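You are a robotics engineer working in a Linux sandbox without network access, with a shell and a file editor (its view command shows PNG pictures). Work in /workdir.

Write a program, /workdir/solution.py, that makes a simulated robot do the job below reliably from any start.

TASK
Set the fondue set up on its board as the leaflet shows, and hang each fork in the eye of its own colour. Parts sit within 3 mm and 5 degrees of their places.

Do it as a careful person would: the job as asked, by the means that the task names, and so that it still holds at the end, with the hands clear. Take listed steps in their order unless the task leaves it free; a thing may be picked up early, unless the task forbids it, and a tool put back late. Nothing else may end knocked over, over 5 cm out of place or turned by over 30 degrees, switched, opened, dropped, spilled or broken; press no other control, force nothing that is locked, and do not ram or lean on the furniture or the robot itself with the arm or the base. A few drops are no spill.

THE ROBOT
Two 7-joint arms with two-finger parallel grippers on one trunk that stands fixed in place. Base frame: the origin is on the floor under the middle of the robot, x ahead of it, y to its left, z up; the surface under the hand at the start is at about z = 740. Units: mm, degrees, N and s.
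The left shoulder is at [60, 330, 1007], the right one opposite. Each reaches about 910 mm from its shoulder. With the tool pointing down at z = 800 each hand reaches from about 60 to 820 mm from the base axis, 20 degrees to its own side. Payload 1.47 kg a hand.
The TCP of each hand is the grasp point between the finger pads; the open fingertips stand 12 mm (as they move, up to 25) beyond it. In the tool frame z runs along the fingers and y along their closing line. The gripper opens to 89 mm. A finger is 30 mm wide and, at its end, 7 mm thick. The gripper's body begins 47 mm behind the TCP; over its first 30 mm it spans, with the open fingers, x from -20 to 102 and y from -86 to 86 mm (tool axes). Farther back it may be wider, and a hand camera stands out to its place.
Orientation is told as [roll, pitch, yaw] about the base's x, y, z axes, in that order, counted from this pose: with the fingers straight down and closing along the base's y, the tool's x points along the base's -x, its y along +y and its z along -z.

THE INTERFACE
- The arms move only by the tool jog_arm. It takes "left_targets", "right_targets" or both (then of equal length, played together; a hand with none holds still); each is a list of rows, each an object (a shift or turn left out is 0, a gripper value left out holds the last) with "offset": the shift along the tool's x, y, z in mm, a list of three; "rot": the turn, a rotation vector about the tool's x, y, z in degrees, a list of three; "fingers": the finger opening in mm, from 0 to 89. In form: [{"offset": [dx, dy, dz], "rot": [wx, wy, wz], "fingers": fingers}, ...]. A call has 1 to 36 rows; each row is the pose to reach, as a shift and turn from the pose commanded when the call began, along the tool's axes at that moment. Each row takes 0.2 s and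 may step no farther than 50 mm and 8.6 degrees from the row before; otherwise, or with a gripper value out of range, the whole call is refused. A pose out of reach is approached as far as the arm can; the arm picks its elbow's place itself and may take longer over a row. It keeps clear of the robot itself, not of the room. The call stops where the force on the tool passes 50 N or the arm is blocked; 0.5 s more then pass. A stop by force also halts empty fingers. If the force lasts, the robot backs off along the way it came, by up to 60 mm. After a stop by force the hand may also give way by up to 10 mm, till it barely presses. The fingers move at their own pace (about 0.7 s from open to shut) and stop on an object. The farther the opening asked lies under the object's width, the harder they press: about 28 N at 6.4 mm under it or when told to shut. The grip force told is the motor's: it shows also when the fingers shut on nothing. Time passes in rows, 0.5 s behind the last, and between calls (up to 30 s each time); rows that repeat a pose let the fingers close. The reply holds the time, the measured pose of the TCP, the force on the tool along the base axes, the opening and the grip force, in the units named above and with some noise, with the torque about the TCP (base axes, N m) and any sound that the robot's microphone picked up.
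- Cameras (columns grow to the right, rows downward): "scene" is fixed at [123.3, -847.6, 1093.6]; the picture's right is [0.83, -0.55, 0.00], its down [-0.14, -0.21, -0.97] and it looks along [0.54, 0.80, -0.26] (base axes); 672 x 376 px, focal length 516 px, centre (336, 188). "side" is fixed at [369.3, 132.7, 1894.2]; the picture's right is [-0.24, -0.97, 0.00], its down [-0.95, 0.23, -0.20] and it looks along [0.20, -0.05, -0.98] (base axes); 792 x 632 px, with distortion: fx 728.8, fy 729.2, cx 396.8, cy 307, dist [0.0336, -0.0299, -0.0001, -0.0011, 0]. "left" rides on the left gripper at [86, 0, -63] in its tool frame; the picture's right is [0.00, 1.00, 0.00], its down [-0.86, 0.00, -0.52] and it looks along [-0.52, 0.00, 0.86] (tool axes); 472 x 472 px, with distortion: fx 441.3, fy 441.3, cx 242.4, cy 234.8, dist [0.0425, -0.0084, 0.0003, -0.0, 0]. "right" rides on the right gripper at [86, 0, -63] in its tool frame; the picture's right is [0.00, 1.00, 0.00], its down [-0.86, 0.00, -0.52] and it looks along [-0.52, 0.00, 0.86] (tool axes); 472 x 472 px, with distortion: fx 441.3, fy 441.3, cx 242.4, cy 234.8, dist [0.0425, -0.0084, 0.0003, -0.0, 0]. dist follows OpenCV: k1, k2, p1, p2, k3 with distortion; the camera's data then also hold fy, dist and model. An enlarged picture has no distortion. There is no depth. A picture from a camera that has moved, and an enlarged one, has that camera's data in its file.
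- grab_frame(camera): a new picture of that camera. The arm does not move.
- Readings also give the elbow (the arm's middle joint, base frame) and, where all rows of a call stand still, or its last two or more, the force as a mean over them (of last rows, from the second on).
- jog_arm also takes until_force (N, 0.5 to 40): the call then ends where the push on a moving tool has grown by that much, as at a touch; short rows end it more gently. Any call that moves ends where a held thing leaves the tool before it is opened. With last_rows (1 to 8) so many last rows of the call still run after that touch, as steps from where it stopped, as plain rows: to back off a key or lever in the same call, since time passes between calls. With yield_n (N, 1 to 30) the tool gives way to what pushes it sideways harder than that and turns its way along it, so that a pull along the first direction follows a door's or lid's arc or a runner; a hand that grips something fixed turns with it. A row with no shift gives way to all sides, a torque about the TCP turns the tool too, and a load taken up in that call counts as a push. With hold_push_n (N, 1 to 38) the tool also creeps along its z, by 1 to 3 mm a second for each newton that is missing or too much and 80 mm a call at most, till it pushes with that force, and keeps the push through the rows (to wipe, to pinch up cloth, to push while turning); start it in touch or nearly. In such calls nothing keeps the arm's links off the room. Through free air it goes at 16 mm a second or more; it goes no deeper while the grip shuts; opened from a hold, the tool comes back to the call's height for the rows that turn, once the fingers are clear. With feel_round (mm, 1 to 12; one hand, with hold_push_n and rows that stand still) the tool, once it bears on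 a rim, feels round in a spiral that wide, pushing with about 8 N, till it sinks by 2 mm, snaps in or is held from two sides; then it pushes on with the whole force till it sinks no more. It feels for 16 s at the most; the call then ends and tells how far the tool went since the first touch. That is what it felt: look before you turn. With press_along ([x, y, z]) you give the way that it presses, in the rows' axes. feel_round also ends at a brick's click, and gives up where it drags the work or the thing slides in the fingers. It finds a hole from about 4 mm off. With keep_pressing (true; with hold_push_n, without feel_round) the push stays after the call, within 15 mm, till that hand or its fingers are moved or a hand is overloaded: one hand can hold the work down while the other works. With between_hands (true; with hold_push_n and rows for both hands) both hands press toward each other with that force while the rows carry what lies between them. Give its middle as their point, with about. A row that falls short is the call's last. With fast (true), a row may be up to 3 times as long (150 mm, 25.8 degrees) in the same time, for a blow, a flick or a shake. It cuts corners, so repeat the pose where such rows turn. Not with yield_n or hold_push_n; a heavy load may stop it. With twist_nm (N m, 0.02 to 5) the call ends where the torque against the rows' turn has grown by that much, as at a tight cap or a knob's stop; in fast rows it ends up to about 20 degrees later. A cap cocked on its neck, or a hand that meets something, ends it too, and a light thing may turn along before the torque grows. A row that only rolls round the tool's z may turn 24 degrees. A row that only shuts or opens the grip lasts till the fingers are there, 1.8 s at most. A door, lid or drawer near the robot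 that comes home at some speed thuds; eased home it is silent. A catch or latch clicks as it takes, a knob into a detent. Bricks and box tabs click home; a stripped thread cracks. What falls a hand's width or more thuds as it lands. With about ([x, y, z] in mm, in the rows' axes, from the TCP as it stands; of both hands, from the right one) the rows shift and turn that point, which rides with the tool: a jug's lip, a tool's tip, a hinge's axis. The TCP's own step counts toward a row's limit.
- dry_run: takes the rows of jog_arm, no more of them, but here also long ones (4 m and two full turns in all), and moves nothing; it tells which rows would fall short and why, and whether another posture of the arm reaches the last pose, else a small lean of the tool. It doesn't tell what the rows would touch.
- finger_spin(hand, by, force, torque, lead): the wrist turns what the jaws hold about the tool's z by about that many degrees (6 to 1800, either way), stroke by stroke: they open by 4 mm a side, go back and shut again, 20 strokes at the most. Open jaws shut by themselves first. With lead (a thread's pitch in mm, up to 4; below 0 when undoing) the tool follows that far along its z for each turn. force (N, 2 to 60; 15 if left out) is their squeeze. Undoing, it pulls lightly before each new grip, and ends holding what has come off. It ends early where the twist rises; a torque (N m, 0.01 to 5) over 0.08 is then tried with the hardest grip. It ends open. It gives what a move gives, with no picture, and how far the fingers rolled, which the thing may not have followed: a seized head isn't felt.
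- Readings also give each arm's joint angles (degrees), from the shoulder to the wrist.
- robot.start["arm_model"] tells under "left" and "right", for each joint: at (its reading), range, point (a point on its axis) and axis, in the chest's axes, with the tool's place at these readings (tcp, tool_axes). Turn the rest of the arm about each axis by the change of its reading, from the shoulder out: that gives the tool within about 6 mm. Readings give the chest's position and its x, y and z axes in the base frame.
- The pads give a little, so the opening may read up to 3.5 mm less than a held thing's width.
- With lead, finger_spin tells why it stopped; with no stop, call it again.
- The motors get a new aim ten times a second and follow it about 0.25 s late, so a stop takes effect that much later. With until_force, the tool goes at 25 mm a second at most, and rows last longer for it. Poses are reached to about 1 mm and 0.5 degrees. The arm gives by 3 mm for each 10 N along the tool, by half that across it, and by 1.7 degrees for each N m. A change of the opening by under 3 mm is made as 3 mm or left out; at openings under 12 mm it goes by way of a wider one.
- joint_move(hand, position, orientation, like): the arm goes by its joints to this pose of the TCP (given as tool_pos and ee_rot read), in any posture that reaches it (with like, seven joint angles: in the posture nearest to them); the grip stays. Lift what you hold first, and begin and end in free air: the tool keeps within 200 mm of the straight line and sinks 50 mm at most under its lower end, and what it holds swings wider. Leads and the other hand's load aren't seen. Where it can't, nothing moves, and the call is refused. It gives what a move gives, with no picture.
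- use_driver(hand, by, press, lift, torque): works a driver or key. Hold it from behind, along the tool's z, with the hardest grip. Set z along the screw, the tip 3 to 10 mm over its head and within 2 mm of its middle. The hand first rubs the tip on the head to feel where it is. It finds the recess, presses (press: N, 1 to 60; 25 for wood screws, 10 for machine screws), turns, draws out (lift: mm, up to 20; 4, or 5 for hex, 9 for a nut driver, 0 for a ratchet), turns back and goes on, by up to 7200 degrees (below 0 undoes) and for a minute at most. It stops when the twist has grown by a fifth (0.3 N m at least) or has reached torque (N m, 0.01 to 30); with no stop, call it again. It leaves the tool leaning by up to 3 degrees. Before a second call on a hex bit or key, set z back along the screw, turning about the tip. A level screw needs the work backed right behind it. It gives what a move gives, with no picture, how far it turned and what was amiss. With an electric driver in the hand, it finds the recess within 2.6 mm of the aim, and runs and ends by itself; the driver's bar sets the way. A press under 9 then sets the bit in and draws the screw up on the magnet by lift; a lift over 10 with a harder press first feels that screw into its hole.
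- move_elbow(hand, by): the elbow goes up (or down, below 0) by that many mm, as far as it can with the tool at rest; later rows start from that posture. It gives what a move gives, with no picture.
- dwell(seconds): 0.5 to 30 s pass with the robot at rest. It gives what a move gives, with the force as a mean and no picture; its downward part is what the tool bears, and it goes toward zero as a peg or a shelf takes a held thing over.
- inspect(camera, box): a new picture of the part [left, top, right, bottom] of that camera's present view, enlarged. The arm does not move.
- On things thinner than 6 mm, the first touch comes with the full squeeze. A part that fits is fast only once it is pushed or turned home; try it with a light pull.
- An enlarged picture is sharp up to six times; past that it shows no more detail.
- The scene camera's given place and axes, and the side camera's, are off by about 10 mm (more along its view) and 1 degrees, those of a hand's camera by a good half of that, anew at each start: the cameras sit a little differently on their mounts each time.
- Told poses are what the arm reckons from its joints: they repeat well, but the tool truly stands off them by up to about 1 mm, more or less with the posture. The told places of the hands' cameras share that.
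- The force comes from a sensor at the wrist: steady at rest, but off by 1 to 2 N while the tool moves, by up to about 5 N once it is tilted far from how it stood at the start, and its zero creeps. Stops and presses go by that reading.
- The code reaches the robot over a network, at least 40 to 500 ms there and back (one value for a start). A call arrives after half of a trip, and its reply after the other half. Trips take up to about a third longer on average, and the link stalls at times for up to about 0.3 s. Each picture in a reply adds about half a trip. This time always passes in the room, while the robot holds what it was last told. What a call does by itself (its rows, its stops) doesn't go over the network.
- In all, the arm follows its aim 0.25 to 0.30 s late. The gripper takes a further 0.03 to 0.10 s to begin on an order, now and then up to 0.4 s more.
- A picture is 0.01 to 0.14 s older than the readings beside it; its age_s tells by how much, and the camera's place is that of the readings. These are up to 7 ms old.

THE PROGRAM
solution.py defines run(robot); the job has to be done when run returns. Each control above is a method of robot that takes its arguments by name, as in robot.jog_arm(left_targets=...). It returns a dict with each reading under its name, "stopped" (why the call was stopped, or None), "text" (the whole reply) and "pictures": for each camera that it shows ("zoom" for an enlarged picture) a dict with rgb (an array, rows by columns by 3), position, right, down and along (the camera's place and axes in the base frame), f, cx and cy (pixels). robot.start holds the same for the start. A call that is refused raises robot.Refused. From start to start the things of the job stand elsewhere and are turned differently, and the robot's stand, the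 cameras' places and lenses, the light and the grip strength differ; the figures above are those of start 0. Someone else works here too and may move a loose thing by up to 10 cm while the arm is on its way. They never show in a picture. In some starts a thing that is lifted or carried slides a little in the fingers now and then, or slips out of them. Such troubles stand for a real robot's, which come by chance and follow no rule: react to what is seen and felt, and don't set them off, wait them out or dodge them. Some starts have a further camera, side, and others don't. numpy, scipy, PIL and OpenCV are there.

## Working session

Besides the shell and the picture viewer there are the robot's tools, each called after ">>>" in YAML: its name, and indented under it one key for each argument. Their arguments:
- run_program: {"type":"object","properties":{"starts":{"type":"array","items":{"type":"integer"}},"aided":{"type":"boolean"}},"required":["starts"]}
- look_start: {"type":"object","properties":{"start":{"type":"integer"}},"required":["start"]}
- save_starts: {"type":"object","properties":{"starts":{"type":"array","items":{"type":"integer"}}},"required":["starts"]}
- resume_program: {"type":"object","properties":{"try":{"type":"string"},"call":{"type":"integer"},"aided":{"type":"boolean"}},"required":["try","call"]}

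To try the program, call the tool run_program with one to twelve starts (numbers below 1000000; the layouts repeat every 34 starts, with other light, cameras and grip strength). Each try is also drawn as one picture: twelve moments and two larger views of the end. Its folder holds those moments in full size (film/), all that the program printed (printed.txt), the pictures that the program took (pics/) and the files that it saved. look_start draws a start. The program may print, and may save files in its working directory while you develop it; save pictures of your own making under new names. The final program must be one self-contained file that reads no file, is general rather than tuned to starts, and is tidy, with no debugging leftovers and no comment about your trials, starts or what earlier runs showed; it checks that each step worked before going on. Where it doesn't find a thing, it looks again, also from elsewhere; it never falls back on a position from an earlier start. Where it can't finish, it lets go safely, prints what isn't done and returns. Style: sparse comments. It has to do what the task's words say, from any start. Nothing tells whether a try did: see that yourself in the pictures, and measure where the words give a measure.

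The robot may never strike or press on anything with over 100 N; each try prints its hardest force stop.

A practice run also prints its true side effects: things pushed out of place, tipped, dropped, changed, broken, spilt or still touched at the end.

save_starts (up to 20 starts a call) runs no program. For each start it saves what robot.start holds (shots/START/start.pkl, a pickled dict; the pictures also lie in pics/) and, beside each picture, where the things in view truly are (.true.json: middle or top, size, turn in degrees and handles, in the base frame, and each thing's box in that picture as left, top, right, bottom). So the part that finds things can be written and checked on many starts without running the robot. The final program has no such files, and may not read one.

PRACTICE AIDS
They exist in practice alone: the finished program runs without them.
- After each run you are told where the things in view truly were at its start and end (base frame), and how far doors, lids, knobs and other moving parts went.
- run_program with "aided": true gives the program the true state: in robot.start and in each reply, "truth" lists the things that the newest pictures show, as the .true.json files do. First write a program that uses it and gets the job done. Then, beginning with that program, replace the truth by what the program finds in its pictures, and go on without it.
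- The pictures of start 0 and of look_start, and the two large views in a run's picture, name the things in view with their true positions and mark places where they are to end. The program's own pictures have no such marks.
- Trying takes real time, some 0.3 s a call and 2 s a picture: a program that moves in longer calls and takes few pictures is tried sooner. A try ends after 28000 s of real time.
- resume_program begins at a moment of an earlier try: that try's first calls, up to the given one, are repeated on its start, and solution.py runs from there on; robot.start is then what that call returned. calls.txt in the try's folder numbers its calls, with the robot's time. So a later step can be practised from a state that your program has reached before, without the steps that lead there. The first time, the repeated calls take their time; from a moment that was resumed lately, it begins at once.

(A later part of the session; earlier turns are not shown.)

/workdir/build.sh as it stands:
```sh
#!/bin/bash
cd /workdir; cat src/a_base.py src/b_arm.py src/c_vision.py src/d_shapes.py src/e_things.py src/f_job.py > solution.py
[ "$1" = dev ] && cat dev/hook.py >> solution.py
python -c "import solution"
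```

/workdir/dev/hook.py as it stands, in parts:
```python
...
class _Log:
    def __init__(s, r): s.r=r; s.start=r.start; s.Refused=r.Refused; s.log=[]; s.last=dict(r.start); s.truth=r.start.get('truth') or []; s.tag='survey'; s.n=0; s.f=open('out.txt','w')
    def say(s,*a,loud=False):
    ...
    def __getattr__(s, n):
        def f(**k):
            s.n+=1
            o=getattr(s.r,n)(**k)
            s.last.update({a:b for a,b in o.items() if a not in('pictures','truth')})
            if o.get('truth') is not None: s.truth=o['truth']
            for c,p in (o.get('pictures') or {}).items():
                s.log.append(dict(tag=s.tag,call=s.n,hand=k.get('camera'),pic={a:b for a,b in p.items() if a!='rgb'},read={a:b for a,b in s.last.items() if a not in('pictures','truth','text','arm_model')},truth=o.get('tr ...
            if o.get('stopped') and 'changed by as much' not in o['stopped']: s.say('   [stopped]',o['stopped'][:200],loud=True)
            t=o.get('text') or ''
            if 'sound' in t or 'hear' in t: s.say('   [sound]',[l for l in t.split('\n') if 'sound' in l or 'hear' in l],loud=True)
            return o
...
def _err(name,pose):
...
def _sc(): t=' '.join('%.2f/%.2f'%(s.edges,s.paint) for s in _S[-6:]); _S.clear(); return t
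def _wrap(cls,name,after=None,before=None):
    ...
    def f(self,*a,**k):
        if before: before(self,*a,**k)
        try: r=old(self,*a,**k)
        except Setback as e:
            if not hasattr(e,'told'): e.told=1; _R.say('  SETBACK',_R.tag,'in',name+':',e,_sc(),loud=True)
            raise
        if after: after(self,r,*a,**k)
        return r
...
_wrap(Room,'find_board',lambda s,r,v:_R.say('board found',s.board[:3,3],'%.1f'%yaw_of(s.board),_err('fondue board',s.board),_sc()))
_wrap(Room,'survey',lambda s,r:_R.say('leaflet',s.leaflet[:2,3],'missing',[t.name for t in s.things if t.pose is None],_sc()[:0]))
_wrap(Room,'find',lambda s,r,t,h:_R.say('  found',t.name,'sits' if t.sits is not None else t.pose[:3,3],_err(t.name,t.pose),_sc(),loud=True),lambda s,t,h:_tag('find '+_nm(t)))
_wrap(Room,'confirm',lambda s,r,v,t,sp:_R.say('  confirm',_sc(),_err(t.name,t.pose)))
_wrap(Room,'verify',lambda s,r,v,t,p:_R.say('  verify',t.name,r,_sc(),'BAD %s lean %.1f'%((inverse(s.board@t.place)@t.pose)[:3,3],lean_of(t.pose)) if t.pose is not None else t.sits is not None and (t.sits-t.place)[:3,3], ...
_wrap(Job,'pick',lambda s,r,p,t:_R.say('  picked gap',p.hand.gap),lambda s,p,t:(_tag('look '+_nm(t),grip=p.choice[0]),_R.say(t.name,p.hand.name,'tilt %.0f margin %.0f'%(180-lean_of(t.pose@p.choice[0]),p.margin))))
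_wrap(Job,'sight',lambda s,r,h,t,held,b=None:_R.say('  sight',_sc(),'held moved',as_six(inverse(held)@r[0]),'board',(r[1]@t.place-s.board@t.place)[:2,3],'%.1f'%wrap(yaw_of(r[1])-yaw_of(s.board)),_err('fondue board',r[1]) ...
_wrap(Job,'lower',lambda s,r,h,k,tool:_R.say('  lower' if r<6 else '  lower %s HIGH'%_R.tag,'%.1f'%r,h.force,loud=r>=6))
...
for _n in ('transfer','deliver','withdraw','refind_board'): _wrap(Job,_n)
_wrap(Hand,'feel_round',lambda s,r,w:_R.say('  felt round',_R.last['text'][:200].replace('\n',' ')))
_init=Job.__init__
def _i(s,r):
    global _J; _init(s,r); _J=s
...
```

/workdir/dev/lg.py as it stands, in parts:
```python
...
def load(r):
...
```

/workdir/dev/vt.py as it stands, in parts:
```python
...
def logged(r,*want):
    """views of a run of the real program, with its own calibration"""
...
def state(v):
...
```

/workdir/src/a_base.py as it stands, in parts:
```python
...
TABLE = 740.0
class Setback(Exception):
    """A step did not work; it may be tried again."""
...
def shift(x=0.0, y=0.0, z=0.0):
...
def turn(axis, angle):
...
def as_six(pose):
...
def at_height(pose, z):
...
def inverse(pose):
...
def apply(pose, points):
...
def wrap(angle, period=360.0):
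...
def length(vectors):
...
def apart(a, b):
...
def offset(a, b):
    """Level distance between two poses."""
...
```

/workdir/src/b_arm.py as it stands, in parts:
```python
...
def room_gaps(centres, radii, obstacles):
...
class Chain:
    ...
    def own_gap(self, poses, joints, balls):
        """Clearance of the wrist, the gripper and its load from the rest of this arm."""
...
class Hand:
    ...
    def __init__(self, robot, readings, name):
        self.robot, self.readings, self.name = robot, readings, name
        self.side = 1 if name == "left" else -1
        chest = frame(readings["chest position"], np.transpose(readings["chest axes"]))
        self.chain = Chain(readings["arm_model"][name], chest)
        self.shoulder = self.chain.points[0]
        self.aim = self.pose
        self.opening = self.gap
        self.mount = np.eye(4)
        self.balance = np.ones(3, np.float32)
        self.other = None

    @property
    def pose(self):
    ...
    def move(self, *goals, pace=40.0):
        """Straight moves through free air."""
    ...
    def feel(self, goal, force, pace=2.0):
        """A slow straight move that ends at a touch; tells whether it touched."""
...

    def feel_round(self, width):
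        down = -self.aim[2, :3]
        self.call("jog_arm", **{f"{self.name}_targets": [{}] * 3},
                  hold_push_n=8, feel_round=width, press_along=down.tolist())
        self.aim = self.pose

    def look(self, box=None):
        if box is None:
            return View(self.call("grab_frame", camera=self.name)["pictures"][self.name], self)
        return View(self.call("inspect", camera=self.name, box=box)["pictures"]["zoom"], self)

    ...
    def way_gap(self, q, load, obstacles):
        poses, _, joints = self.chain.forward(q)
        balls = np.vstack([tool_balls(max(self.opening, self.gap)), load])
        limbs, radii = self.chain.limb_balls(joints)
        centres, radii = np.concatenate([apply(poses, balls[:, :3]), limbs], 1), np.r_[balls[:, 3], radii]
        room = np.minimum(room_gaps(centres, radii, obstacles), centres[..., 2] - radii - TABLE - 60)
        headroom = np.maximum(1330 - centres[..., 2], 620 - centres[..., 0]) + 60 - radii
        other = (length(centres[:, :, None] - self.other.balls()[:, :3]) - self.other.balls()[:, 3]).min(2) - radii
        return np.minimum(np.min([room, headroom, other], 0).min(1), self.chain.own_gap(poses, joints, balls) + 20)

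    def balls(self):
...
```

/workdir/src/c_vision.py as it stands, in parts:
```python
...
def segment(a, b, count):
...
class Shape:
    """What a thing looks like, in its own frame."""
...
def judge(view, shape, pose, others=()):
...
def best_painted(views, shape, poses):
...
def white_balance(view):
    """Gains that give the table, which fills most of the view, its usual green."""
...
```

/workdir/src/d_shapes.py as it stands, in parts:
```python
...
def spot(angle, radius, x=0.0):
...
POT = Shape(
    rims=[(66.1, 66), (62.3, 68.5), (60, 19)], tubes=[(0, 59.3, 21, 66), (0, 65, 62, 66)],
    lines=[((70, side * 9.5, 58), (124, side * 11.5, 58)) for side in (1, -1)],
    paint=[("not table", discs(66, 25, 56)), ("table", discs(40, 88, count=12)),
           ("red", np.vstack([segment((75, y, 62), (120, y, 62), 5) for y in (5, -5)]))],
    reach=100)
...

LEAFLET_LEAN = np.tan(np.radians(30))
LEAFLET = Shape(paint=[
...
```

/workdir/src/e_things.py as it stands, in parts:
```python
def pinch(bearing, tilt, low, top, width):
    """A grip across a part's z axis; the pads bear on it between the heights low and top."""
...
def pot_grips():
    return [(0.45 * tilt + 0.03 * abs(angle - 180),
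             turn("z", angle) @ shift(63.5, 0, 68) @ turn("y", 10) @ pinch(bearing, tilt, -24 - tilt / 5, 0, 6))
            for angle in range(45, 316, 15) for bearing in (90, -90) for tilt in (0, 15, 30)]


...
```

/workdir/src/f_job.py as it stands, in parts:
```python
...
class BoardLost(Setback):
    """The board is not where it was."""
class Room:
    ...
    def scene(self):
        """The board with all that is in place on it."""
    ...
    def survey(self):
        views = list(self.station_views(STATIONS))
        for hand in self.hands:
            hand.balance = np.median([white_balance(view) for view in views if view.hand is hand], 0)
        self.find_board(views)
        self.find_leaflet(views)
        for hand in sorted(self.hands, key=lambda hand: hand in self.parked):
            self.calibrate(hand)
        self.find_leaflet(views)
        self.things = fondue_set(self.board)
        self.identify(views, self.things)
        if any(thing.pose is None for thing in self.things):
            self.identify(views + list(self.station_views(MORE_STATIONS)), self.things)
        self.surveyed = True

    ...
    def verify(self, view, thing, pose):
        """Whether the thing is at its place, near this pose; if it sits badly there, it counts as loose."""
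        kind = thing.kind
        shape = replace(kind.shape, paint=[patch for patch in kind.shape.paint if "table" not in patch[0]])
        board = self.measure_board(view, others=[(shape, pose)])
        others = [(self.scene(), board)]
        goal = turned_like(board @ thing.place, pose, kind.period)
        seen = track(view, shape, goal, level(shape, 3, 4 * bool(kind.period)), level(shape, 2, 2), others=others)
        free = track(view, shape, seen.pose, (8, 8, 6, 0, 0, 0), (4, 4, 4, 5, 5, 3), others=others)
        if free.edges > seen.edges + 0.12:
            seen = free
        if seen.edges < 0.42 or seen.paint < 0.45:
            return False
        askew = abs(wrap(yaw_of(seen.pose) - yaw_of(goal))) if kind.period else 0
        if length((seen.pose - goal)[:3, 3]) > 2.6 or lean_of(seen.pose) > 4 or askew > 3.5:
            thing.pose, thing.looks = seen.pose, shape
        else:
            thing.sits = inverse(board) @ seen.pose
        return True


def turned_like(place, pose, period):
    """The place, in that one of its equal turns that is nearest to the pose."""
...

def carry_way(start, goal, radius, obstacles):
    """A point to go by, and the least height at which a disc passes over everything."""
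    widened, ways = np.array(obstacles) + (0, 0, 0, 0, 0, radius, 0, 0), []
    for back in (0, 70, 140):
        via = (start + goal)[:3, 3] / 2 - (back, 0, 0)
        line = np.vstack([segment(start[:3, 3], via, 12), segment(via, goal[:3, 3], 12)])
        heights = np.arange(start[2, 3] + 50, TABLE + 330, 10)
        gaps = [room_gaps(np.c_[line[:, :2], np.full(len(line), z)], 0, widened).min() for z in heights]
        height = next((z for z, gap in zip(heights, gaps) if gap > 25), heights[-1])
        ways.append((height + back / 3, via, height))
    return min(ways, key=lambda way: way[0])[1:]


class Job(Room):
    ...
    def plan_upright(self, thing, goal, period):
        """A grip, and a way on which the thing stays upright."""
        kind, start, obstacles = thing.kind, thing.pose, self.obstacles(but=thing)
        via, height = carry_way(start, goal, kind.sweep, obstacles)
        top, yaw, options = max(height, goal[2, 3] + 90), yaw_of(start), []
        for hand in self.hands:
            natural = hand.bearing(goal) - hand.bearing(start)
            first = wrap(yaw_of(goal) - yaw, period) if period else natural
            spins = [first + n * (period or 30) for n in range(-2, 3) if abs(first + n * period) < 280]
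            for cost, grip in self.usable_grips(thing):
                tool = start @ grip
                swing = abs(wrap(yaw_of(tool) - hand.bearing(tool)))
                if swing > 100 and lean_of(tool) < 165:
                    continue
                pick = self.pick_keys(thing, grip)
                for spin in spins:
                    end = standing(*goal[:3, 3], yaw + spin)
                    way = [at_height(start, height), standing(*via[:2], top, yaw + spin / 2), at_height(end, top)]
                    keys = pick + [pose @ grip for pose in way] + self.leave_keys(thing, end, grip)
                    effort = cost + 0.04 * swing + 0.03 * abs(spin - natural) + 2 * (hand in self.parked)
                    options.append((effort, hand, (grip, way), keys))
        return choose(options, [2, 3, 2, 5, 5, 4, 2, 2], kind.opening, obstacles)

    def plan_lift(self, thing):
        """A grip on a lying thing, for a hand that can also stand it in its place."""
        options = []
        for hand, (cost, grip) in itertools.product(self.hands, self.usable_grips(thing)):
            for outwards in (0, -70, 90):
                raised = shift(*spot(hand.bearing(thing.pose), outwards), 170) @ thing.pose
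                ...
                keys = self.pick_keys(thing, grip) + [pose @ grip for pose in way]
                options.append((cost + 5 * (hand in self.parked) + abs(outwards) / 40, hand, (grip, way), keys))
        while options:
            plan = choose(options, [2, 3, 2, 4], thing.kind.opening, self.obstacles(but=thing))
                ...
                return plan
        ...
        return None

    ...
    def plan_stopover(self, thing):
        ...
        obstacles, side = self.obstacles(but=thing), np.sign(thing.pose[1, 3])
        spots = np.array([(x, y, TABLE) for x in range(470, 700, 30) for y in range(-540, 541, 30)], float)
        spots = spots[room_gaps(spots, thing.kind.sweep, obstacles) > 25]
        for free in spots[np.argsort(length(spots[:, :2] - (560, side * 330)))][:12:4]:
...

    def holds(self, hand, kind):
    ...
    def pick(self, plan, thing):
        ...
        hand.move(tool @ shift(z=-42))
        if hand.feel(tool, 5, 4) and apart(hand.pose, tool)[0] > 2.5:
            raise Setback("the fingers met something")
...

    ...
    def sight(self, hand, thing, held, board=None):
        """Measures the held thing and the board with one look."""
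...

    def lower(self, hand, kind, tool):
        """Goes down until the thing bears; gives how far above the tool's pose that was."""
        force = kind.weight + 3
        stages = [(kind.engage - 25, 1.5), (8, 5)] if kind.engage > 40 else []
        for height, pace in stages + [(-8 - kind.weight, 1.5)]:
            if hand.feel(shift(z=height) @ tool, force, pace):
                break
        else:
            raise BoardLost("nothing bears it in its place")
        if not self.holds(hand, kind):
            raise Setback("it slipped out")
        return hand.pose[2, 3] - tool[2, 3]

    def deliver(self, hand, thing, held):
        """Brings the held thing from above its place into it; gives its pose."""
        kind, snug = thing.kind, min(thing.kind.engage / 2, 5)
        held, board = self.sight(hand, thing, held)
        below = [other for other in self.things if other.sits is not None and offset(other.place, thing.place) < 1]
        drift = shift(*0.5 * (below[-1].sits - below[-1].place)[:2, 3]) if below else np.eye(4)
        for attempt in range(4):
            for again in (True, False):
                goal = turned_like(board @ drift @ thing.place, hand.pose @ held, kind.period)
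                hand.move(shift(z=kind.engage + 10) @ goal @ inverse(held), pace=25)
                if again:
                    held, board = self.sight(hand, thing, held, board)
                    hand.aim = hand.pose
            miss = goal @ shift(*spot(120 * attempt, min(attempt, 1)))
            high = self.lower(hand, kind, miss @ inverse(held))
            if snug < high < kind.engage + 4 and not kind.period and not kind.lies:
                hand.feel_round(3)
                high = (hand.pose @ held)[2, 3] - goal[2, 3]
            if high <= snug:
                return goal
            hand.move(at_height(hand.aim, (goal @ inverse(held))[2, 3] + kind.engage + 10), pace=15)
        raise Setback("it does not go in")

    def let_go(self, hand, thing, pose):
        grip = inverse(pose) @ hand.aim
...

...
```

```bash
cd /workdir; python - <<'E'
p='src/d_shapes.py'; s=open(p).read()
s=s.replace("tubes=[(0, 59.3, 21, 66), (0, 65, 62, 66)],","tubes=[(0, 59.3, 21, 66), (0, 65, 62, 66)]\n    + [(0, 9.4 + (x - 70) / 28, 49, 67, x, 0) for x in range(70, 120, 6)],")
s=s.replace('''LEAFLET_LEAN =''','''TABLE_EDGE = Shape(paint=[(colour, segment((x, -500, 0), (x, 500, 0), 30))
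                          for colour, x in (("table", 8), ("table", 25), ("not table", -8), ("not table", -25))])
LEAFLET_LEAN =''')
s=s.replace("\n\n\nTABLE_EDGE","\n\n\nTABLE_EDGE").rstrip()+"\n"
open(p,'w').write(s)

p='src/b_arm.py'; s=open(p).read()
old=s[s.index('    def feel_round('):s.index('    def look(')]
s=s.replace(old,'')
s=s.replace("        self.other = None\n","        self.other = None\n        self.brink = 0.0  # x of the table's front edge; loads stay beyond it\n")
s=s.replace('''        return np.minimum(np.min([room, headroom, other], 0).min(1), self.chain.own_gap(poses, joints, balls) + 20)
''','''        over = apply(poses, load[:, :3])[..., 0].min(1, initial=1000) - self.brink
        return np.min([*np.min([room, headroom, other], 2), over, self.chain.own_gap(poses, joints, balls) + 20], 0)
''')
open(p,'w').write(s)

p='src/e_things.py'; s=open(p).read()
s=s.replace('''    return [(0.45 * tilt + 0.03 * abs(angle - 180),''','''    return [(0.45 * abs(tilt - 12) + 0.03 * abs(angle - 180) + 8 * (-100 < wrap(angle) * np.sign(bearing) < 0),''')
open(p,'w').write(s)

p='src/f_job.py'; s=open(p).read()
s=s.replace('''            hand.balance = np.median([white_balance(view) for view in views if view.hand is hand], 0)
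''','''            own = [view for view in views if view.hand is hand]
            hand.balance = np.median([white_balance(view) for view in own], 0)
            hand.brink = best_painted(own, TABLE_EDGE, np.array([shift(x, 0, TABLE) for x in range(200, 480, 4)]))[0][0, 3]
''')
s=s.replace('''def carry_way(start, goal, radius, obstacles):''','''def carry_way(start, goal, radius, obstacles, brink):''')
s=s.replace('''        via = (start + goal)[:3, 3] / 2 - (back, 0, 0)
''','''        via = (start + goal)[:3, 3] / 2
        via[0] = max(via[0] - back, brink + 100)
''')
s=s.replace("carry_way(start, goal, kind.sweep, obstacles)","carry_way(start, goal, kind.sweep, obstacles, self.hands[0].brink)")
s=s.replace('''                options.append((cost + 5 * (hand in self.parked) + abs(outwards) / 40, hand, (grip, way), keys))
''','''                risk = max(0, hand.brink + 90 - raised[0, 3]) / 5 + abs(outwards) / 40
                options.append((cost + risk + 5 * (hand in self.parked), hand, (grip, way), keys))
''')
s=s.replace("for x in range(470, 700, 30) for y in range(-540, 541, 30)], float)\n        spots = spots[room_gaps(spots, thing.kind.sweep, obstacles) > 25]","for x in range(400, 700, 30) for y in range(-540, 541, 30)], float)\n        spots = spots[(room_gaps(spots, thing.kind.sweep, obstacles) > 25) & (spots[:, 0] > self.hands[0].brink + 100)]")
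s=s.replace("apart(hand.pose, tool)[0] > 2.5:","apart(hand.pose, tool)[0] > 6:")
old=s[s.index('    def lower('):s.index('    def let_go(')]
new='''    def lower(self, hand, kind, tool):
        """Goes down until the thing bears, and past a catch; gives how far above the tool's pose it ends."""
        for force in (kind.weight + 3, kind.weight + 8):
            stages = [(kind.engage - 25, 1.5), (8, 5)] * (kind.engage > 40) + [(-5 - force, 1.5)]
            if not any(hand.feel(shift(z=height) @ tool, force, pace)
                       for height, pace in stages if tool[2, 3] + height < hand.aim[2, 3]):
                raise BoardLost("nothing bears it in its place")
            if not self.holds(hand, kind):
                raise Setback("it slipped out")
            high = hand.pose[2, 3] - tool[2, 3]
            if not 2.2 < high < min(kind.engage + 1, 100):
                break
        return high

    def deliver(self, hand, thing, held):
        """Brings the held thing from above its place into it; gives its pose."""
        kind = thing.kind
        held, board = self.sight(hand, thing, held)
        below = [other for other in self.things if other.sits is not None and offset(other.place, thing.place) < 1]
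        drift = shift(*0.5 * (below[-1].sits - below[-1].place)[:2, 3]) if below else np.eye(4)
        for attempt in range(4):
            for again in (True, False):
                goal = turned_like(board @ drift @ thing.place, hand.pose @ held, kind.period)
                hand.move(shift(z=kind.engage + 10) @ goal @ inverse(held), pace=25)
                if again:
                    held, board = self.sight(hand, thing, held, board)
                    hand.aim = hand.pose
            miss = goal @ shift(*spot(120 * attempt, min(attempt, 1)))
            if self.lower(hand, kind, miss @ inverse(held)) <= np.clip(kind.engage - 7, kind.engage / 2, None).clip(0, 15):
                return goal
            hand.move(at_height(hand.aim, (goal @ inverse(held))[2, 3] + kind.engage + 10), pace=15)
        raise Setback("it does not go in")

'''
new=new.replace("np.clip(kind.engage - 7, kind.engage / 2, None).clip(0, 15)","snug").replace("        kind = thing.kind\n        held, board","        kind = thing.kind\n        snug = min(max(kind.engage / 2, kind.engage - 7), 15)\n        held, board")
s=s.replace(old,new)
open(p,'w').write(s)

p='dev/hook.py'; s=open(p).read()
s=s.replace("_wrap(Hand,'feel_round',lambda s,r,w:_R.say('  felt round',_R.last['text'][:200].replace('\\n',' ')))\n","")
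s=s.replace("s.say('   [stopped]',o['stopped'][:200],loud=True)","s.say('   [stopped]',o['stopped'][:75],'moved',(np.array(o[s.hand+'_tool_pos'])-s.p0).round(),'gap',o[s.hand+'_finger_gap'],loud=True)")
s=s.replace("s.n=0; s.f=open","s.n=0; s.hand='left'; s.p0=0; s.f=open")
s=s.replace("lambda s,r,p,t:_R.say('  picked gap',p.hand.gap)","lambda s,r,p,t:(_R.say('  picked gap',p.hand.gap,'force',_R.last[p.hand.name+'_finger_force']),setattr(_R,'hand',p.hand.name),setattr(_R,'p0',p.hand.pose[:3,3]))")
s=s.replace("_R.say('leaflet',s.leaflet[:2,3],","_R.say('brink',[h.brink for h in s.hands],'leaflet',s.leaflet[:2,3],")
s=s.replace("_R.say('  SETBACK',_R.tag,'in',name+':',e,_sc(),loud=True)","_R.say('  SETBACK',_R.tag,'in',name+':',str(e)[:45] if 'left the tool' not in str(e) else 'slip',_sc(),loud=True)")
s=s.replace("_err(fondue","_err(fondue").replace("'board',(r[1]@t.place","'SLID' if length(as_six(inverse(held)@r[0]))>4 else '','board',(r[1]@t.place")
s=s.replace("'sits' if t.sits is not None else t.pose[:3,3],_err(t.name,t.pose),_sc(),loud=True)","'sits' if t.sits is not None else t.pose[:3,3],_err(t.name,t.pose),_sc()[:0],loud=True)")
open(p,'w').write(s)
E
./build.sh dev; cd dev; OMP_NUM_THREADS=1 python - <<'E'
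from vt import *
for a in range(45,316,45):
    print(a,[(b,np.round(apply(inverse(turn("z", a) @ shift(63.5, 0, 68) @ turn("y", 10) @ pinch(b, 15, -27, 0, 6)),[(115,0,58)])[0])) for b in (90,-90)], [8*(-100 < wrap(a) * np.sign(b) < 0) for b in (90,-90)])
V=logged('/workdir/runs/012_start40','sight pot','survey')
for v in V:
    if 'pot' in v.tag:
        J,T=state(v); h=v.l['extra']['held']; print(judge(v,J.scene(),J.board,[(POT,v.tool@h)]).edges, judge(v,POT,v.tool@h).edges)
for n in('left','right'): print(best_painted([v for v in V if v.tag=='survey' and v.hand.name==n],TABLE_EDGE,np.array([shift(x,0,TABLE) for x in range(200,480,4)])))
E
```

```text
45 [(90, array([-74.,  19., -12.])), (-90, array([ 83., -19.,  30.]))] [np.int64(0), np.int64(8)]
90 [(90, array([-111.,  -61.,   -7.])), (-90, array([112.,  61.,  52.]))] [np.int64(0), np.int64(8)]
135 [(90, array([ -82., -141.,   15.])), (-90, array([ 75., 141.,  57.]))] [np.int64(0), np.int64(0)]
180 [(90, array([  -5., -174.,   42.])), (-90, array([ -5., 174.,  42.]))] [np.int64(0), np.int64(0)]
225 [(90, array([  75., -141.,   57.])), (-90, array([-82., 141.,  15.]))] [np.int64(0), np.int64(0)]
270 [(90, array([112., -61.,  52.])), (-90, array([-111.,   61.,   -7.]))] [np.int64(8), np.int64(0)]
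315 [(90, array([83., 19., 30.])), (-90, array([-74., -19., -12.]))] [np.int64(8), np.int64(0)]
0.5648293236397912 0.40440129359037214
0.4852995096083881 0.389204876754612
0.525005820845479 0.362791053858086
0.4913396897191307 0.32783780125191325
(array([[  1.,   0.,   0., 384.],
       [  0.,   1.,   0.,   0.],
       [  0.,   0.,   1., 740.],
       [  0.,   0.,   0.,   1.]]), np.float64(0.8498458727968461))
(array([[  1.,   0.,   0., 384.],
       [  0.,   1.,   0.,   0.],
       [  0.,   0.,   1., 740.],
       [  0.,   0.,   0.,   1.]]), np.float64(0.8048019986272905))
```

>>> run_program:
  starts: [44,45,46,47,48,49,50,51]
  aided: true

```text
start 44: the program ran to its end; ended at 731 s after 423 calls; force stops 0; side effects: none; picture: runs/014_start44/film.png
truly, at the start (base frame, mm): fondue board middle [646.0, -56.0, 812.0], turned -86.0 degrees; stove leg middle [744.0, -264.0, 785.0], turned -100.0 degrees; stove leg middle [737.0, -303.0, 785.0], turned -100.0 degrees; stove leg middle [730.0, -342.0, 785.0], turned -100.0 degrees; burner bowl middle [466.0, 13.0, 753.0], turned -169.0 degrees; fuel tin middle [441.0, -193.0, 756.0], turned -3.0 degrees; burner cover middle [471.0, -105.0, 747.0], turned 101.0 degrees; burner snuffer middle [702.0, -457.0, 752.0], turned -148.0 degrees; stove ring middle [500.0, 214.0, 756.0], turned -81.0 degrees; fondue pot middle [592.0, 414.0, 775.0], turned -70.0 degrees; splash guard middle [735.0, 211.0, 753.0], turned -105.0 degrees; red fondue fork middle [511.0, -372.0, 761.0], turned -105.0 degrees; yellow fondue fork middle [538.0, -274.0, 761.0], turned -105.0 degrees; green fondue fork middle [493.0, -438.0, 761.0], turned -105.0 degrees; blue fondue fork middle [520.0, -339.0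, 761.0], turned -105.0 degrees; white fondue fork middle [529.0, -306.0, 761.0], turned -105.0 degrees
truly, at the end (base frame, mm): fondue board middle [646.0, -56.0, 812.0], turned -86.0 degrees; stove leg middle [614.0, -49.0, 800.0], turned -109.0 degrees; stove leg middle [703.0, 11.0, 800.0], turned -134.0 degrees; stove leg middle [607.0, 58.0, 800.0], turned -64.0 degrees; burner bowl middle [641.0, 7.0, 773.0], turned -160.0 degrees; fuel tin middle [641.0, 6.0, 780.0], turned 21.0 degrees; burner cover middle [641.0, 6.0, 793.0], turned 178.0 degrees; burner snuffer middle [642.0, 6.0, 806.0], turned -107.0 degrees; stove ring middle [651.0, 7.0, 834.0], turned -86.0 degrees; fondue pot middle [611.0, 6.0, 864.0], turned -89.0 degrees; splash guard middle [642.0, 5.0, 901.0], turned -124.0 degrees; red fondue fork middle [655.0, -191.0, 862.0], turned 103.0 degrees; yellow fondue fork middle [685.0, -170.0, 862.0], turned 120.0 degrees; green fondue fork middle [682.0, -136.0, 862.0], turned 122.0 degrees; blue fondue fork middle [650.0, -119.0, 862.0], turned 125.0 degrees; white fondue fork middle [621.0, -139.0, 862.0], turned 123.0 degrees
[268]   SETBACK look green_fork in pick: joint_move was refused: it found no way there 
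[273]   found green fork [ 437.9 -422.7  761. ] err[0.4 0.4 0. ] 
The fondue set is up.

start 45: the program ran to its end; ended at 1133 s after 674 calls; force stops 0; side effects: none; picture: runs/014_start45/film.png
truly, at the start (base frame, mm): fondue board middle [628.0, -60.0, 812.0], turned -89.0 degrees; stove leg middle [722.0, -296.0, 785.0], turned -101.0 degrees; stove leg middle [715.0, -336.0, 785.0], turned -101.0 degrees; stove leg middle [707.0, -375.0, 785.0], turned -101.0 degrees; burner bowl middle [458.0, -14.0, 753.0], turned -163.0 degrees; fuel tin middle [490.0, -103.0, 756.0], turned 72.0 degrees; burner cover middle [394.0, -172.0, 747.0], turned 74.0 degrees; burner snuffer middle [684.0, -521.0, 752.0], turned -49.0 degrees; stove ring middle [440.0, 201.0, 756.0], turned -95.0 degrees; fondue pot middle [675.0, 440.0, 775.0], turned -96.0 degrees; splash guard middle [648.0, 203.0, 753.0], turned 98.0 degrees; red fondue fork middle [467.0, -376.0, 761.0], turned -105.0 degrees; yellow fondue fork middle [494.0, -278.0, 761.0], turned -105.0 degrees; green fondue fork middle [450.0, -442.0, 761.0], turned -105.0 degrees; blue fondue fork middle [476.0, -344.0, 761.0], turned -105.0 degrees; white fondue fork middle [485.0, -311.0, 761.0], turned -105.0 degrees
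truly, at the end (base frame, mm): fondue board middle [628.0, -60.0, 812.0], turned -89.0 degrees; stove leg middle [597.0, -53.0, 800.0], turned -106.0 degrees; stove leg middle [689.0, 4.0, 800.0], turned -102.0 degrees; stove leg middle [594.0, 54.0, 800.0], turned -61.0 degrees; burner bowl middle [626.0, 2.0, 773.0], turned -152.0 degrees; fuel tin middle [626.0, 2.0, 780.0], turned 88.0 degrees; burner cover middle [625.0, 3.0, 793.0], turned 101.0 degrees; burner snuffer middle [625.0, 4.0, 806.0], turned -2.0 degrees; stove ring middle [637.0, 2.0, 834.0], turned -88.0 degrees; fondue pot middle [598.0, 2.0, 865.0], turned -90.0 degrees; splash guard middle [628.0, 0.0, 901.0], turned 80.0 degrees; red fondue fork middle [631.0, -196.0, 862.0], turned 88.0 degrees; yellow fondue fork middle [662.0, -176.0, 862.0], turned 120.0 degrees; green fondue fork middle [661.0, -141.0, 862.0], turned 122.0 degrees; blue fondue fork middle [629.0, -124.0, 862.0], turned 95.0 degrees; white fondue fork middle [598.0, -142.0, 862.0], turned 124.0 degrees
[172]   lower hover leg_2 HIGH 23.9 [ 0.5 -0.4  0.9]
[177]   lower hover leg_2 HIGH 23.8 [ 1.  -0.2  0.5]
[182]   lower hover leg_2 HIGH 23.2 [1.7 0.3 0.8]
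[187]   lower hover leg_2 HIGH 24.0 [ 0.4 -0.3  0.8]
[188]   SETBACK hover leg_2 in deliver: it does not go in 
[195]   set down leg 2 [ 707.8 -374.7  745. ]
[200]   found leg 2 [ 707.5 -375.1  745. ] err[-0.5 -0.1  0. ] 
[230]    [stopped] stopped in row 5 (right hand): the held thing left the tool; the commanded  moved [ 0. -0. 93.] gap 0.0
[230]   SETBACK look leg_3 in transfer: slip 
[236]   found leg 3 [ 722.4 -295.9  745. ] err[-0.6  0.1  0. ] 
[252]   lower hover leg_3 HIGH 21.7 [ 0.2 -0.4  1. ]
[257]   lower hover leg_3 HIGH 20.5 [ 1.6 -0.9  0.9]
[262]   lower hover leg_3 HIGH 21.7 [ 0.4 -0.3  1. ]
[267]   lower hover leg_3 HIGH 21.6 [ 0.4 -0.3  0.9]
[268]   SETBACK hover leg_3 in deliver: it does not go in 
[274]   set down leg 3 [ 722.9 -295.7  745. ]
[279]   found leg 3 [ 722.5 -295.7  745. ] err[-0.5  0.3  0. ] 
[295]   lower hover leg_3 HIGH 22.8 [-0.1 -0.3  1.1]
[300]   lower hover leg_3 HIGH 22.5 [ 0.4 -0.1  0.6]
[305]   lower hover leg_3 HIGH 22.8 [ 0.2 -0.2  0.8]
[310]   lower hover leg_3 HIGH 23.0 [ 0.7 -0.2  0.6]
[311]   SETBACK hover leg_3 in deliver: it does not go in 
[317]   set down leg 3 [ 722.8 -295.7  745. ]
[322]   found leg 3 [ 722.9 -295.5  745. ] err[-0.1  0.5  0. ] 
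[338]   lower hover leg_3 HIGH 22.4 [ 0.7 -0.5  0.9]
[343]   lower hover leg_3 HIGH 22.9 [0.4 0.1 0.9]
[348]   lower hover leg_3 HIGH 22.1 [ 1.6 -0.2  0.7]
[353]   lower hover leg_3 HIGH 21.1 [ 2.1 -0.5  0.6]
[354]   SETBACK hover leg_3 in deliver: it does not go in 
[360]   set down leg 3 [ 723.  -295.2  745. ]
[365]   found leg 3 [ 722.6 -295.3  745. ] err[-0.4 -0.3  0. ] 
[424]   verify pot False 0.86/1.00 0.90/0.00 0.92/0.00 False 
[424]   SETBACK after pot in transfer: it is not in its place 
[429]   found pot sits  
[584]   lower hover white_fork HIGH 7.9 [-0.9 -0.1  1.6]
[608]   lower hover purple_fork HIGH 120.7 [-0.8 -0.2  1.6]
[614]   lower hover purple_fork HIGH 120.5 [-0.9  0.   1.4]
[620]   lower hover purple_fork HIGH 120.5 [-0.6  0.   1.6]
[626]   lower hover purple_fork HIGH 120.8 [-0.6  0.2  1.4]
[627]   SETBACK hover purple_fork in deliver: it does not go in 
[636]   set down purple fork [ 403.4 -394.1  761. ]
[644]   found purple fork [ 404.6 -394.6  761. ]  
The fondue set is up.

start 46: the program ran to its end; ended at 815 s after 451 calls; force stops 0; side effects: none; picture: runs/014_start46/film.png
truly, at the start (base frame, mm): fondue board middle [660.0, 50.0, 812.0], turned -90.0 degrees; stove leg middle [703.0, -191.0, 785.0], turned -88.0 degrees; stove leg middle [704.0, -231.0, 785.0], turned -88.0 degrees; stove leg middle [705.0, -271.0, 785.0], turned -88.0 degrees; burner bowl middle [494.0, 113.0, 753.0], turned 41.0 degrees; fuel tin middle [482.0, 14.0, 756.0], turned -123.0 degrees; burner cover middle [513.0, -89.0, 747.0], turned -169.0 degrees; burner snuffer middle [866.0, -232.0, 752.0], turned 147.0 degrees; stove ring middle [492.0, 298.0, 756.0], turned -77.0 degrees; fondue pot middle [561.0, 507.0,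 775.0], turned 123.0 degrees; splash guard middle [669.0, 314.0, 753.0], turned -90.0 degrees; red fondue fork middle [479.0, -296.0, 761.0], turned -92.0 degrees; yellow fondue fork middle [483.0, -194.0, 761.0], turned -92.0 degrees; green fondue fork middle [477.0, -364.0, 761.0], turned -92.0 degrees; blue fondue fork middle [481.0, -262.0, 761.0], turned -92.0 degrees; white fondue fork middle [482.0, -228.0, 761.0], turned -92.0 degrees
truly, at the end (base frame, mm): fondue board middle [660.0, 50.0, 812.0], turned -90.0 degrees; stove leg middle [722.0, 112.0, 800.0], turned -67.0 degrees; stove leg middle [629.0, 165.0, 800.0], turned -57.0 degrees; stove leg middle [629.0, 58.0, 800.0], turned -89.0 degrees; burner bowl middle [660.0, 112.0, 773.0], turned 52.0 degrees; fuel tin middle [661.0, 112.0, 780.0], turned -106.0 degrees; burner cover middle [660.0, 112.0, 793.0], turned -146.0 degrees; burner snuffer middle [660.0, 112.0, 806.0], turned 176.0 degrees; stove ring middle [670.0, 112.0, 834.0], turned -90.0 degrees; fondue pot middle [630.0, 110.0, 864.0], turned -86.0 degrees; splash guard middle [661.0, 111.0, 901.0], turned -109.0 degrees; red fondue fork middle [660.0, -86.0, 862.0], turned 112.0 degrees; yellow fondue fork middle [691.0, -68.0, 862.0], turned 128.0 degrees; green fondue fork middle [690.0, -32.0, 977.0], turned -49.0 degrees; blue fondue fork middle [660.0, -14.0, 862.0], turned 103.0 degrees; white fondue fork middle [523.0, -59.0, 746.0], turned 167.0 degrees
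[77]   verify burner bowl False 0.75/1.00 0.82/0.42 0.83/0.42 False 
[77]   SETBACK after burner_bowl in transfer: it is not in its place 
[82]   found burner bowl sits  
[380]    [stopped] stopped in row 4 (right hand): the held thing left the tool; the commanded  moved [174. 137. 312.] gap 0.0
[380]    [sound] ['heard: thud']
[380]   SETBACK sight white_fork in deliver: slip 
[388]   found white fork [538.6  -3.6 746.5] err[ 2.7 -0.6  0.5] 
[388]   SETBACK find white_fork in transfer: no hand can take it 
[392]   found white fork [538.9  -3.8 746.5] err[ 3.  -0.8  0.5] 
[392]   SETBACK find white_fork in transfer: no hand can take it 
[396]   found white fork [539.7  -2.7 746.5] err[3.8 0.3 0.5] 
[396]   SETBACK find white_fork in transfer: no hand can take it 
[400]   found white fork [ 383.9 -113.5  761. ] err[-152.  -110.5   15. ] 
[406]   SETBACK look white_fork in confirm: it is not where it was 0.20/0.48
[414]   found white fork [ 507.5 -114.1  746.5] err[ -28.4 -111.1    0.5] 
[418]   SETBACK look white_fork in confirm: it is not where it was 0.44/0.33
[423]   found white fork [537.5  -4.4 746.5] err[ 1.6 -1.4  0.5] 
[423]   SETBACK find white_fork in transfer: no hand can take it 
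The white fork is not in place: no hand can take it
Not done: white fork

start 47: the program ran to its end; ended at 806 s after 471 calls; force stops 0; side effects: none; picture: runs/014_start47/film.png
truly, at the start (base frame, mm): fondue board middle [660.0, -50.0, 812.0], turned -90.0 degrees; stove leg middle [757.0, -279.0, 785.0], turned -100.0 degrees; stove leg middle [750.0, -318.0, 785.0], turned -100.0 degrees; stove leg middle [742.0, -357.0, 785.0], turned -100.0 degrees; burner bowl middle [464.0, 79.0, 753.0], turned -122.0 degrees; fuel tin middle [528.0, -197.0, 756.0], turned 92.0 degrees; burner cover middle [435.0, -153.0, 747.0], turned 155.0 degrees; burner snuffer middle [605.0, -509.0, 752.0], turned -169.0 degrees; stove ring middle [529.0, 233.0, 756.0], turned -90.0 degrees; fondue pot middle [833.0, 451.0, 775.0], turned 155.0 degrees; splash guard middle [711.0, 204.0, 753.0], turned -91.0 degrees; red fondue fork middle [578.0, -366.0, 761.0], turned -85.0 degrees; yellow fondue fork middle [569.0, -265.0, 761.0], turned -85.0 degrees; green fondue fork middle [583.0, -434.0, 761.0], turned -85.0 degrees; blue fondue fork middle [575.0, -332.0, 761.0], turned -85.0 degrees; white fondue fork middle [572.0, -299.0, 761.0], turned -85.0 degrees
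truly, at the end (base frame, mm): fondue board middle [660.0, -50.0, 812.0], turned -90.0 degrees; stove leg middle [629.0, -42.0, 800.0], turned -97.0 degrees; stove leg middle [629.0, 66.0, 800.0], turned -66.0 degrees; stove leg middle [722.0, 13.0, 800.0], turned -71.0 degrees; burner bowl middle [660.0, 12.0, 773.0], turned -127.0 degrees; fuel tin middle [660.0, 11.0, 780.0], turned 113.0 degrees; burner cover middle [660.0, 11.0, 793.0], turned 179.0 degrees; burner snuffer middle [660.0, 10.0, 806.0], turned -116.0 degrees; stove ring middle [670.0, 12.0, 834.0], turned -90.0 degrees; fondue pot middle [630.0, 14.0, 864.0], turned -95.0 degrees; splash guard middle [662.0, 11.0, 901.0], turned -107.0 degrees; red fondue fork middle [660.0, -186.0, 862.0], turned 103.0 degrees; yellow fondue fork middle [692.0, -168.0, 862.0], turned 119.0 degrees; green fondue fork middle [691.0, -133.0, 862.0], turned 93.0 degrees; blue fondue fork middle [661.0, -115.0, 862.0], turned 111.0 degrees; white fondue fork middle [629.0, -132.0, 862.0], turned 94.0 degrees
[69]    [stopped] stopped in row 9 (left hand): the held thing left the tool; the commanded p moved [ 71. -24.  98.] gap 0.0
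[69]   SETBACK look burner_bowl in transfer: slip 
[75]   found burner bowl [488.5  68.6 740. ] err[-0.5 -0.4 -0. ] 
[204]    [stopped] stopped in row 5 (right hand): the held thing left the tool; the commanded  moved [-0.  0. 91.] gap 0.0
[204]   SETBACK look leg_3 in transfer: slip 
[210]   found leg 3 [ 757.3 -278.7  745. ] err[ 0.3 -0.7  0. ] 
[265]   set down pot [550. 450. 740.]
[284]   verify pot True 0.80/1.00 0.84/0.79 0.88/0.70 BAD [-0.1  0.3  0. ] lean 0.0 err[-0.3 -0.5  1. ]
[290]   SETBACK look pot in confirm: it is not where it was 0.78/0.40
[295]   found pot sits  
The fondue set is up.

start 48: the program ran to its end; ended at 886 s after 454 calls; force stops 0; side effects: none; picture: runs/014_start48/film.png
truly, at the start (base frame, mm): fondue board middle [635.0, 48.0, 812.0], turned -92.0 degrees; stove leg middle [702.0, -168.0, 785.0], turned -94.0 degrees; stove leg middle [700.0, -208.0, 785.0], turned -94.0 degrees; stove leg middle [697.0, -248.0, 785.0], turned -94.0 degrees; burner bowl middle [448.0, 98.0, 753.0], turned 0.0 degrees; fuel tin middle [452.0, -85.0, 756.0], turned 172.0 degrees; burner cover middle [435.0, -5.0, 747.0], turned 106.0 degrees; burner snuffer middle [830.0, -361.0, 752.0], turned -180.0 degrees; stove ring middle [446.0, 313.0, 756.0], turned -84.0 degrees; fondue pot middle [754.0, 519.0, 775.0], turned 75.0 degrees; splash guard middle [649.0, 297.0, 753.0], turned -92.0 degrees; red fondue fork middle [511.0, -264.0, 761.0], turned -66.0 degrees; yellow fondue fork middle [470.0, -171.0, 761.0], turned -66.0 degrees; green fondue fork middle [539.0, -326.0, 761.0], turned -66.0 degrees; blue fondue fork middle [497.0, -233.0, 761.0], turned -66.0 degrees; white fondue fork middle [484.0,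 -202.0, 761.0], turned -66.0 degrees
truly, at the end (base frame, mm): fondue board middle [635.0, 48.0, 812.0], turned -92.0 degrees; stove leg middle [699.0, 108.0, 800.0], turned -134.0 degrees; stove leg middle [604.0, 58.0, 800.0], turned -128.0 degrees; stove leg middle [608.0, 165.0, 800.0], turned -59.0 degrees; burner bowl middle [637.0, 110.0, 773.0], turned 10.0 degrees; fuel tin middle [638.0, 110.0, 780.0], turned -162.0 degrees; burner cover middle [638.0, 109.0, 793.0], turned 127.0 degrees; burner snuffer middle [638.0, 110.0, 806.0], turned -124.0 degrees; stove ring middle [647.0, 110.0, 834.0], turned -92.0 degrees; fondue pot middle [608.0, 113.0, 864.0], turned -95.0 degrees; splash guard middle [639.0, 110.0, 901.0], turned -49.0 degrees; red fondue fork middle [632.0, -87.0, 862.0], turned 98.0 degrees; yellow fondue fork middle [662.0, -70.0, 862.0], turned 87.0 degrees; green fondue fork middle [663.0, -34.0, 862.0], turned 101.0 degrees; blue fondue fork middle [634.0, -16.0, 862.0], turned 44.0 degrees; white fondue fork middle [601.0, -32.0, 862.0], turned 56.0 degrees
[126]   SETBACK look snuffer in pick: the fingers closed to 0 mm 
[132]   found snuffer [ 754.8 -377.3  740. ] err[ 0.8 -0.3  0. ] 
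[253]   verify pot True 0.90/1.00 0.80/0.54 0.85/0.70 BAD [-0.6 -1.6  0. ] lean 0.0 err[-0.4 -0.2  1. ]
[257]   SETBACK look pot in confirm: it is not where it was 0.84/0.20
[262]   verify pot True 0.82/1.00 0.76/0.65 0.80/0.75 BAD [-0.7 -2.2 -0. ] lean 0.0 err[-0.3  0.3  1. ]
[262]   found pot [638.4 112.1 830. ] err[-0.3  0.3  1. ] 
The fondue set is up.

start 49: the program ran to its end; ended at 793 s after 410 calls; force stops 0; side effects: none; picture: runs/014_start49/film.png
truly, at the start (base frame, mm): fondue board middle [715.0, -54.0, 812.0], turned -91.0 degrees; stove leg middle [762.0, -259.0, 785.0], turned -96.0 degrees; stove leg middle [757.0, -299.0, 785.0], turned -96.0 degrees; stove leg middle [753.0, -339.0, 785.0], turned -96.0 degrees; burner bowl middle [469.0, 19.0, 753.0], turned -21.0 degrees; fuel tin middle [571.0, -64.0, 756.0], turned -8.0 degrees; burner cover middle [543.0, -142.0, 747.0], turned 72.0 degrees; burner snuffer middle [671.0, -503.0, 752.0], turned 179.0 degrees; stove ring middle [518.0, 151.0, 756.0], turned -85.0 degrees; fondue pot middle [661.0, 451.0, 775.0], turned -56.0 degrees; splash guard middle [727.0, 231.0, 753.0], turned -73.0 degrees; red fondue fork middle [566.0, -366.0, 761.0], turned -72.0 degrees; yellow fondue fork middle [535.0, -268.0, 761.0], turned -72.0 degrees; green fondue fork middle [586.0, -430.0, 761.0], turned -72.0 degrees; blue fondue fork middle [555.0, -333.0, 761.0], turned -72.0 degrees; white fondue fork middle [545.0, -301.0, 761.0], turned -72.0 degrees
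truly, at the end (base frame, mm): fondue board middle [716.0, -54.0, 812.0], turned -91.0 degrees; stove leg middle [685.0, -45.0, 800.0], turned -138.0 degrees; stove leg middle [779.0, 7.0, 800.0], turned -75.0 degrees; stove leg middle [686.0, 62.0, 800.0], turned -64.0 degrees; burner bowl middle [717.0, 8.0, 773.0], turned -10.0 degrees; fuel tin middle [718.0, 7.0, 780.0], turned 4.0 degrees; burner cover middle [718.0, 7.0, 793.0], turned 90.0 degrees; burner snuffer middle [717.0, 7.0, 806.0], turned -138.0 degrees; stove ring middle [726.0, 8.0, 834.0], turned -91.0 degrees; fondue pot middle [687.0, 8.0, 864.0], turned -92.0 degrees; splash guard middle [717.0, 7.0, 901.0], turned -91.0 degrees; red fondue fork middle [713.0, -190.0, 862.0], turned 87.0 degrees; yellow fondue fork middle [745.0, -175.0, 862.0], turned 88.0 degrees; green fondue fork middle [745.0, -137.0, 862.0], turned 91.0 degrees; blue fondue fork middle [715.0, -120.0, 862.0], turned 93.0 degrees; white fondue fork middle [684.0, -135.0, 862.0], turned 92.0 degrees
[235]   verify pot False 0.87/1.00 0.87/0.00 0.90/0.00 False 
[235]   SETBACK after pot in transfer: it is not in its place 
[240]   found pot sits  
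[327]   lower hover blue_fork HIGH 115.2 [-0.3  0.2  1.3]
The fondue set is up.

start 50: the program did not end by itself; ended at 59 s after 35 calls; force stops 0; side effects: none; picture: runs/014_start50/film.png
truly, at the start (base frame, mm): fondue board middle [642.0, -5.0, 812.0], turned -91.0 degrees; stove leg middle [681.0, -218.0, 785.0], turned -87.0 degrees; stove leg middle [683.0, -258.0, 785.0], turned -87.0 degrees; stove leg middle [686.0, -298.0, 785.0], turned -87.0 degrees; burner bowl middle [471.0, -138.0, 753.0], turned -21.0 degrees; fuel tin middle [358.0, -11.0, 756.0], turned -151.0 degrees; burner cover middle [442.0, 22.0, 747.0], turned 84.0 degrees; burner snuffer middle [662.0, -388.0, 752.0], turned 35.0 degrees; stove ring middle [467.0, 201.0, 756.0], turned -88.0 degrees; fondue pot middle [617.0, 474.0, 775.0], turned 66.0 degrees; splash guard middle [654.0, 239.0, 753.0], turned -91.0 degrees; red fondue fork middle [505.0, -338.0, 761.0], turned -95.0 degrees; yellow fondue fork middle [514.0, -237.0, 761.0], turned -95.0 degrees; green fondue fork middle [499.0, -406.0, 761.0], turned -95.0 degrees; blue fondue fork middle [508.0, -305.0, 761.0], turned -95.0 degrees; white fondue fork middle [511.0, -271.0, 761.0], turned -95.0 degrees
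truly, at the end (base frame, mm): fondue board middle [642.0, -5.0, 812.0], turned -91.0 degrees; stove leg middle [681.0, -218.0, 785.0], turned -87.0 degrees; stove leg middle [683.0, -258.0, 785.0], turned -87.0 degrees; stove leg middle [686.0, -298.0, 785.0], turned -87.0 degrees; burner bowl middle [471.0, -138.0, 753.0], turned -21.0 degrees; fuel tin middle [358.0, -11.0, 756.0], turned -151.0 degrees; burner cover middle [442.0, 22.0, 747.0], turned 84.0 degrees; burner snuffer middle [662.0, -388.0, 752.0], turned 35.0 degrees; stove ring middle [467.0, 201.0, 756.0], turned -88.0 degrees; fondue pot middle [617.0, 474.0, 775.0], turned 66.0 degrees; splash guard middle [654.0, 239.0, 753.0], turned -91.0 degrees; red fondue fork middle [505.0, -338.0, 761.0], turned -95.0 degrees; yellow fondue fork middle [514.0, -237.0, 761.0], turned -95.0 degrees; green fondue fork middle [499.0, -406.0, 761.0], turned -95.0 degrees; blue fondue fork middle [508.0, -305.0, 761.0], turned -95.0 degrees; white fondue fork middle [511.0, -271.0, 761.0], turned -95.0 degrees

start 51: the program ran to its end; ended at 971 s after 494 calls; force stops 0; side effects: none; picture: runs/014_start51/film.png
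truly, at the start (base frame, mm): fondue board middle [579.0, 37.0, 812.0], turned -90.0 degrees; stove leg middle [671.0, -190.0, 785.0], turned -96.0 degrees; stove leg middle [667.0, -230.0, 785.0], turned -96.0 degrees; stove leg middle [663.0, -270.0, 785.0], turned -96.0 degrees; burner bowl middle [338.0, 103.0, 753.0], turned -71.0 degrees; fuel tin middle [447.0, 136.0, 756.0], turned -169.0 degrees; burner cover middle [434.0, 42.0, 747.0], turned 112.0 degrees; burner snuffer middle [505.0, -437.0, 752.0], turned -87.0 degrees; stove ring middle [405.0, 274.0, 756.0], turned -89.0 degrees; fondue pot middle [671.0, 535.0, 775.0], turned 97.0 degrees; splash guard middle [592.0, 291.0, 753.0], turned -89.0 degrees; red fondue fork middle [443.0, -279.0, 761.0], turned -83.0 degrees; yellow fondue fork middle [430.0, -178.0, 761.0], turned -83.0 degrees; green fondue fork middle [451.0, -346.0, 761.0], turned -83.0 degrees; blue fondue fork middle [438.0, -245.0, 761.0], turned -83.0 degrees; white fondue fork middle [434.0, -211.0, 761.0], turned -83.0 degrees
truly, at the end (base frame, mm): fondue board middle [579.0, 37.0, 812.0], turned -90.0 degrees; stove leg middle [547.0, 153.0, 800.0], turned -64.0 degrees; stove leg middle [641.0, 100.0, 800.0], turned -99.0 degrees; stove leg middle [548.0, 46.0, 800.0], turned -94.0 degrees; burner bowl middle [579.0, 100.0, 773.0], turned -56.0 degrees; fuel tin middle [579.0, 99.0, 780.0], turned -165.0 degrees; burner cover middle [579.0, 99.0, 793.0], turned 125.0 degrees; burner snuffer middle [579.0, 100.0, 806.0], turned -34.0 degrees; stove ring middle [589.0, 99.0, 834.0], turned -90.0 degrees; fondue pot middle [548.0, 101.0, 864.0], turned -93.0 degrees; splash guard middle [579.0, 99.0, 901.0], turned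 -109.0 degrees; red fondue fork middle [580.0, -99.0, 862.0], turned 99.0 degrees; yellow fondue fork middle [611.0, -80.0, 862.0], turned 129.0 degrees; green fondue fork middle [612.0, -45.0, 862.0], turned 132.0 degrees; blue fondue fork middle [580.0, -27.0, 977.0], turned -75.0 degrees; white fondue fork middle [434.0, -211.0, 761.0], turned -83.0 degrees
[267]    [stopped] stopped in row 4 (right hand): the held thing left the tool; the commanded  moved [ 1.  0. 61.] gap 0.0
[267]   SETBACK look green_fork in transfer: slip 
[273]   found green fork [ 391.1 -352.9  761. ] err[-0.7 -0.9  0. ] 
[383]    [stopped] stopped in row 8 (right hand): the held thing left the tool; the commanded  moved [200. 187. 221.] gap 0.0
[383]   SETBACK hover red_fork in lower: it slipped out 
[391]   found red fork sits  
[396]   SETBACK look white_fork in pick: the left hand fell short by 8 mm and 0 degree 
[402]   found white fork [ 377. -219.  761.] err[ 0.1 -1.   0. ] 
[407]   SETBACK look white_fork in pick: the left hand fell short by 7 mm and 0 degree 
[413]   found white fork [ 376.5 -219.2  761. ] err[-0.4 -1.2  0. ] 
[419]   SETBACK look white_fork in pick: the left hand fell short by 9 mm and 0 degree 
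[425]   found white fork [ 376.6 -218.8  761. ] err[-0.3 -0.8  0. ] 
[431]   SETBACK look white_fork in pick: the left hand fell short by 10 mm and 0 degre 
[437]   found white fork [ 376.7 -218.8  761. ] err[-0.2 -0.8  0. ] 
[443]   SETBACK look white_fork in pick: the left hand fell short by 10 mm and 0 degre 
[449]   found white fork [ 376.1 -219.   761. ] err[-0.9 -0.9  0. ] 
[455]   SETBACK look white_fork in pick: the left hand fell short by 10 mm and 0 degre 
[461]   found white fork [ 376.  -218.8  761. ] err[-0.9 -0.8  0. ] 
[467]   SETBACK look white_fork in pick: the left hand fell short by 10 mm and 0 degre 
The white fork is not in place: the left hand fell short by 10 mm and 0 degrees
Not done: white fork
```

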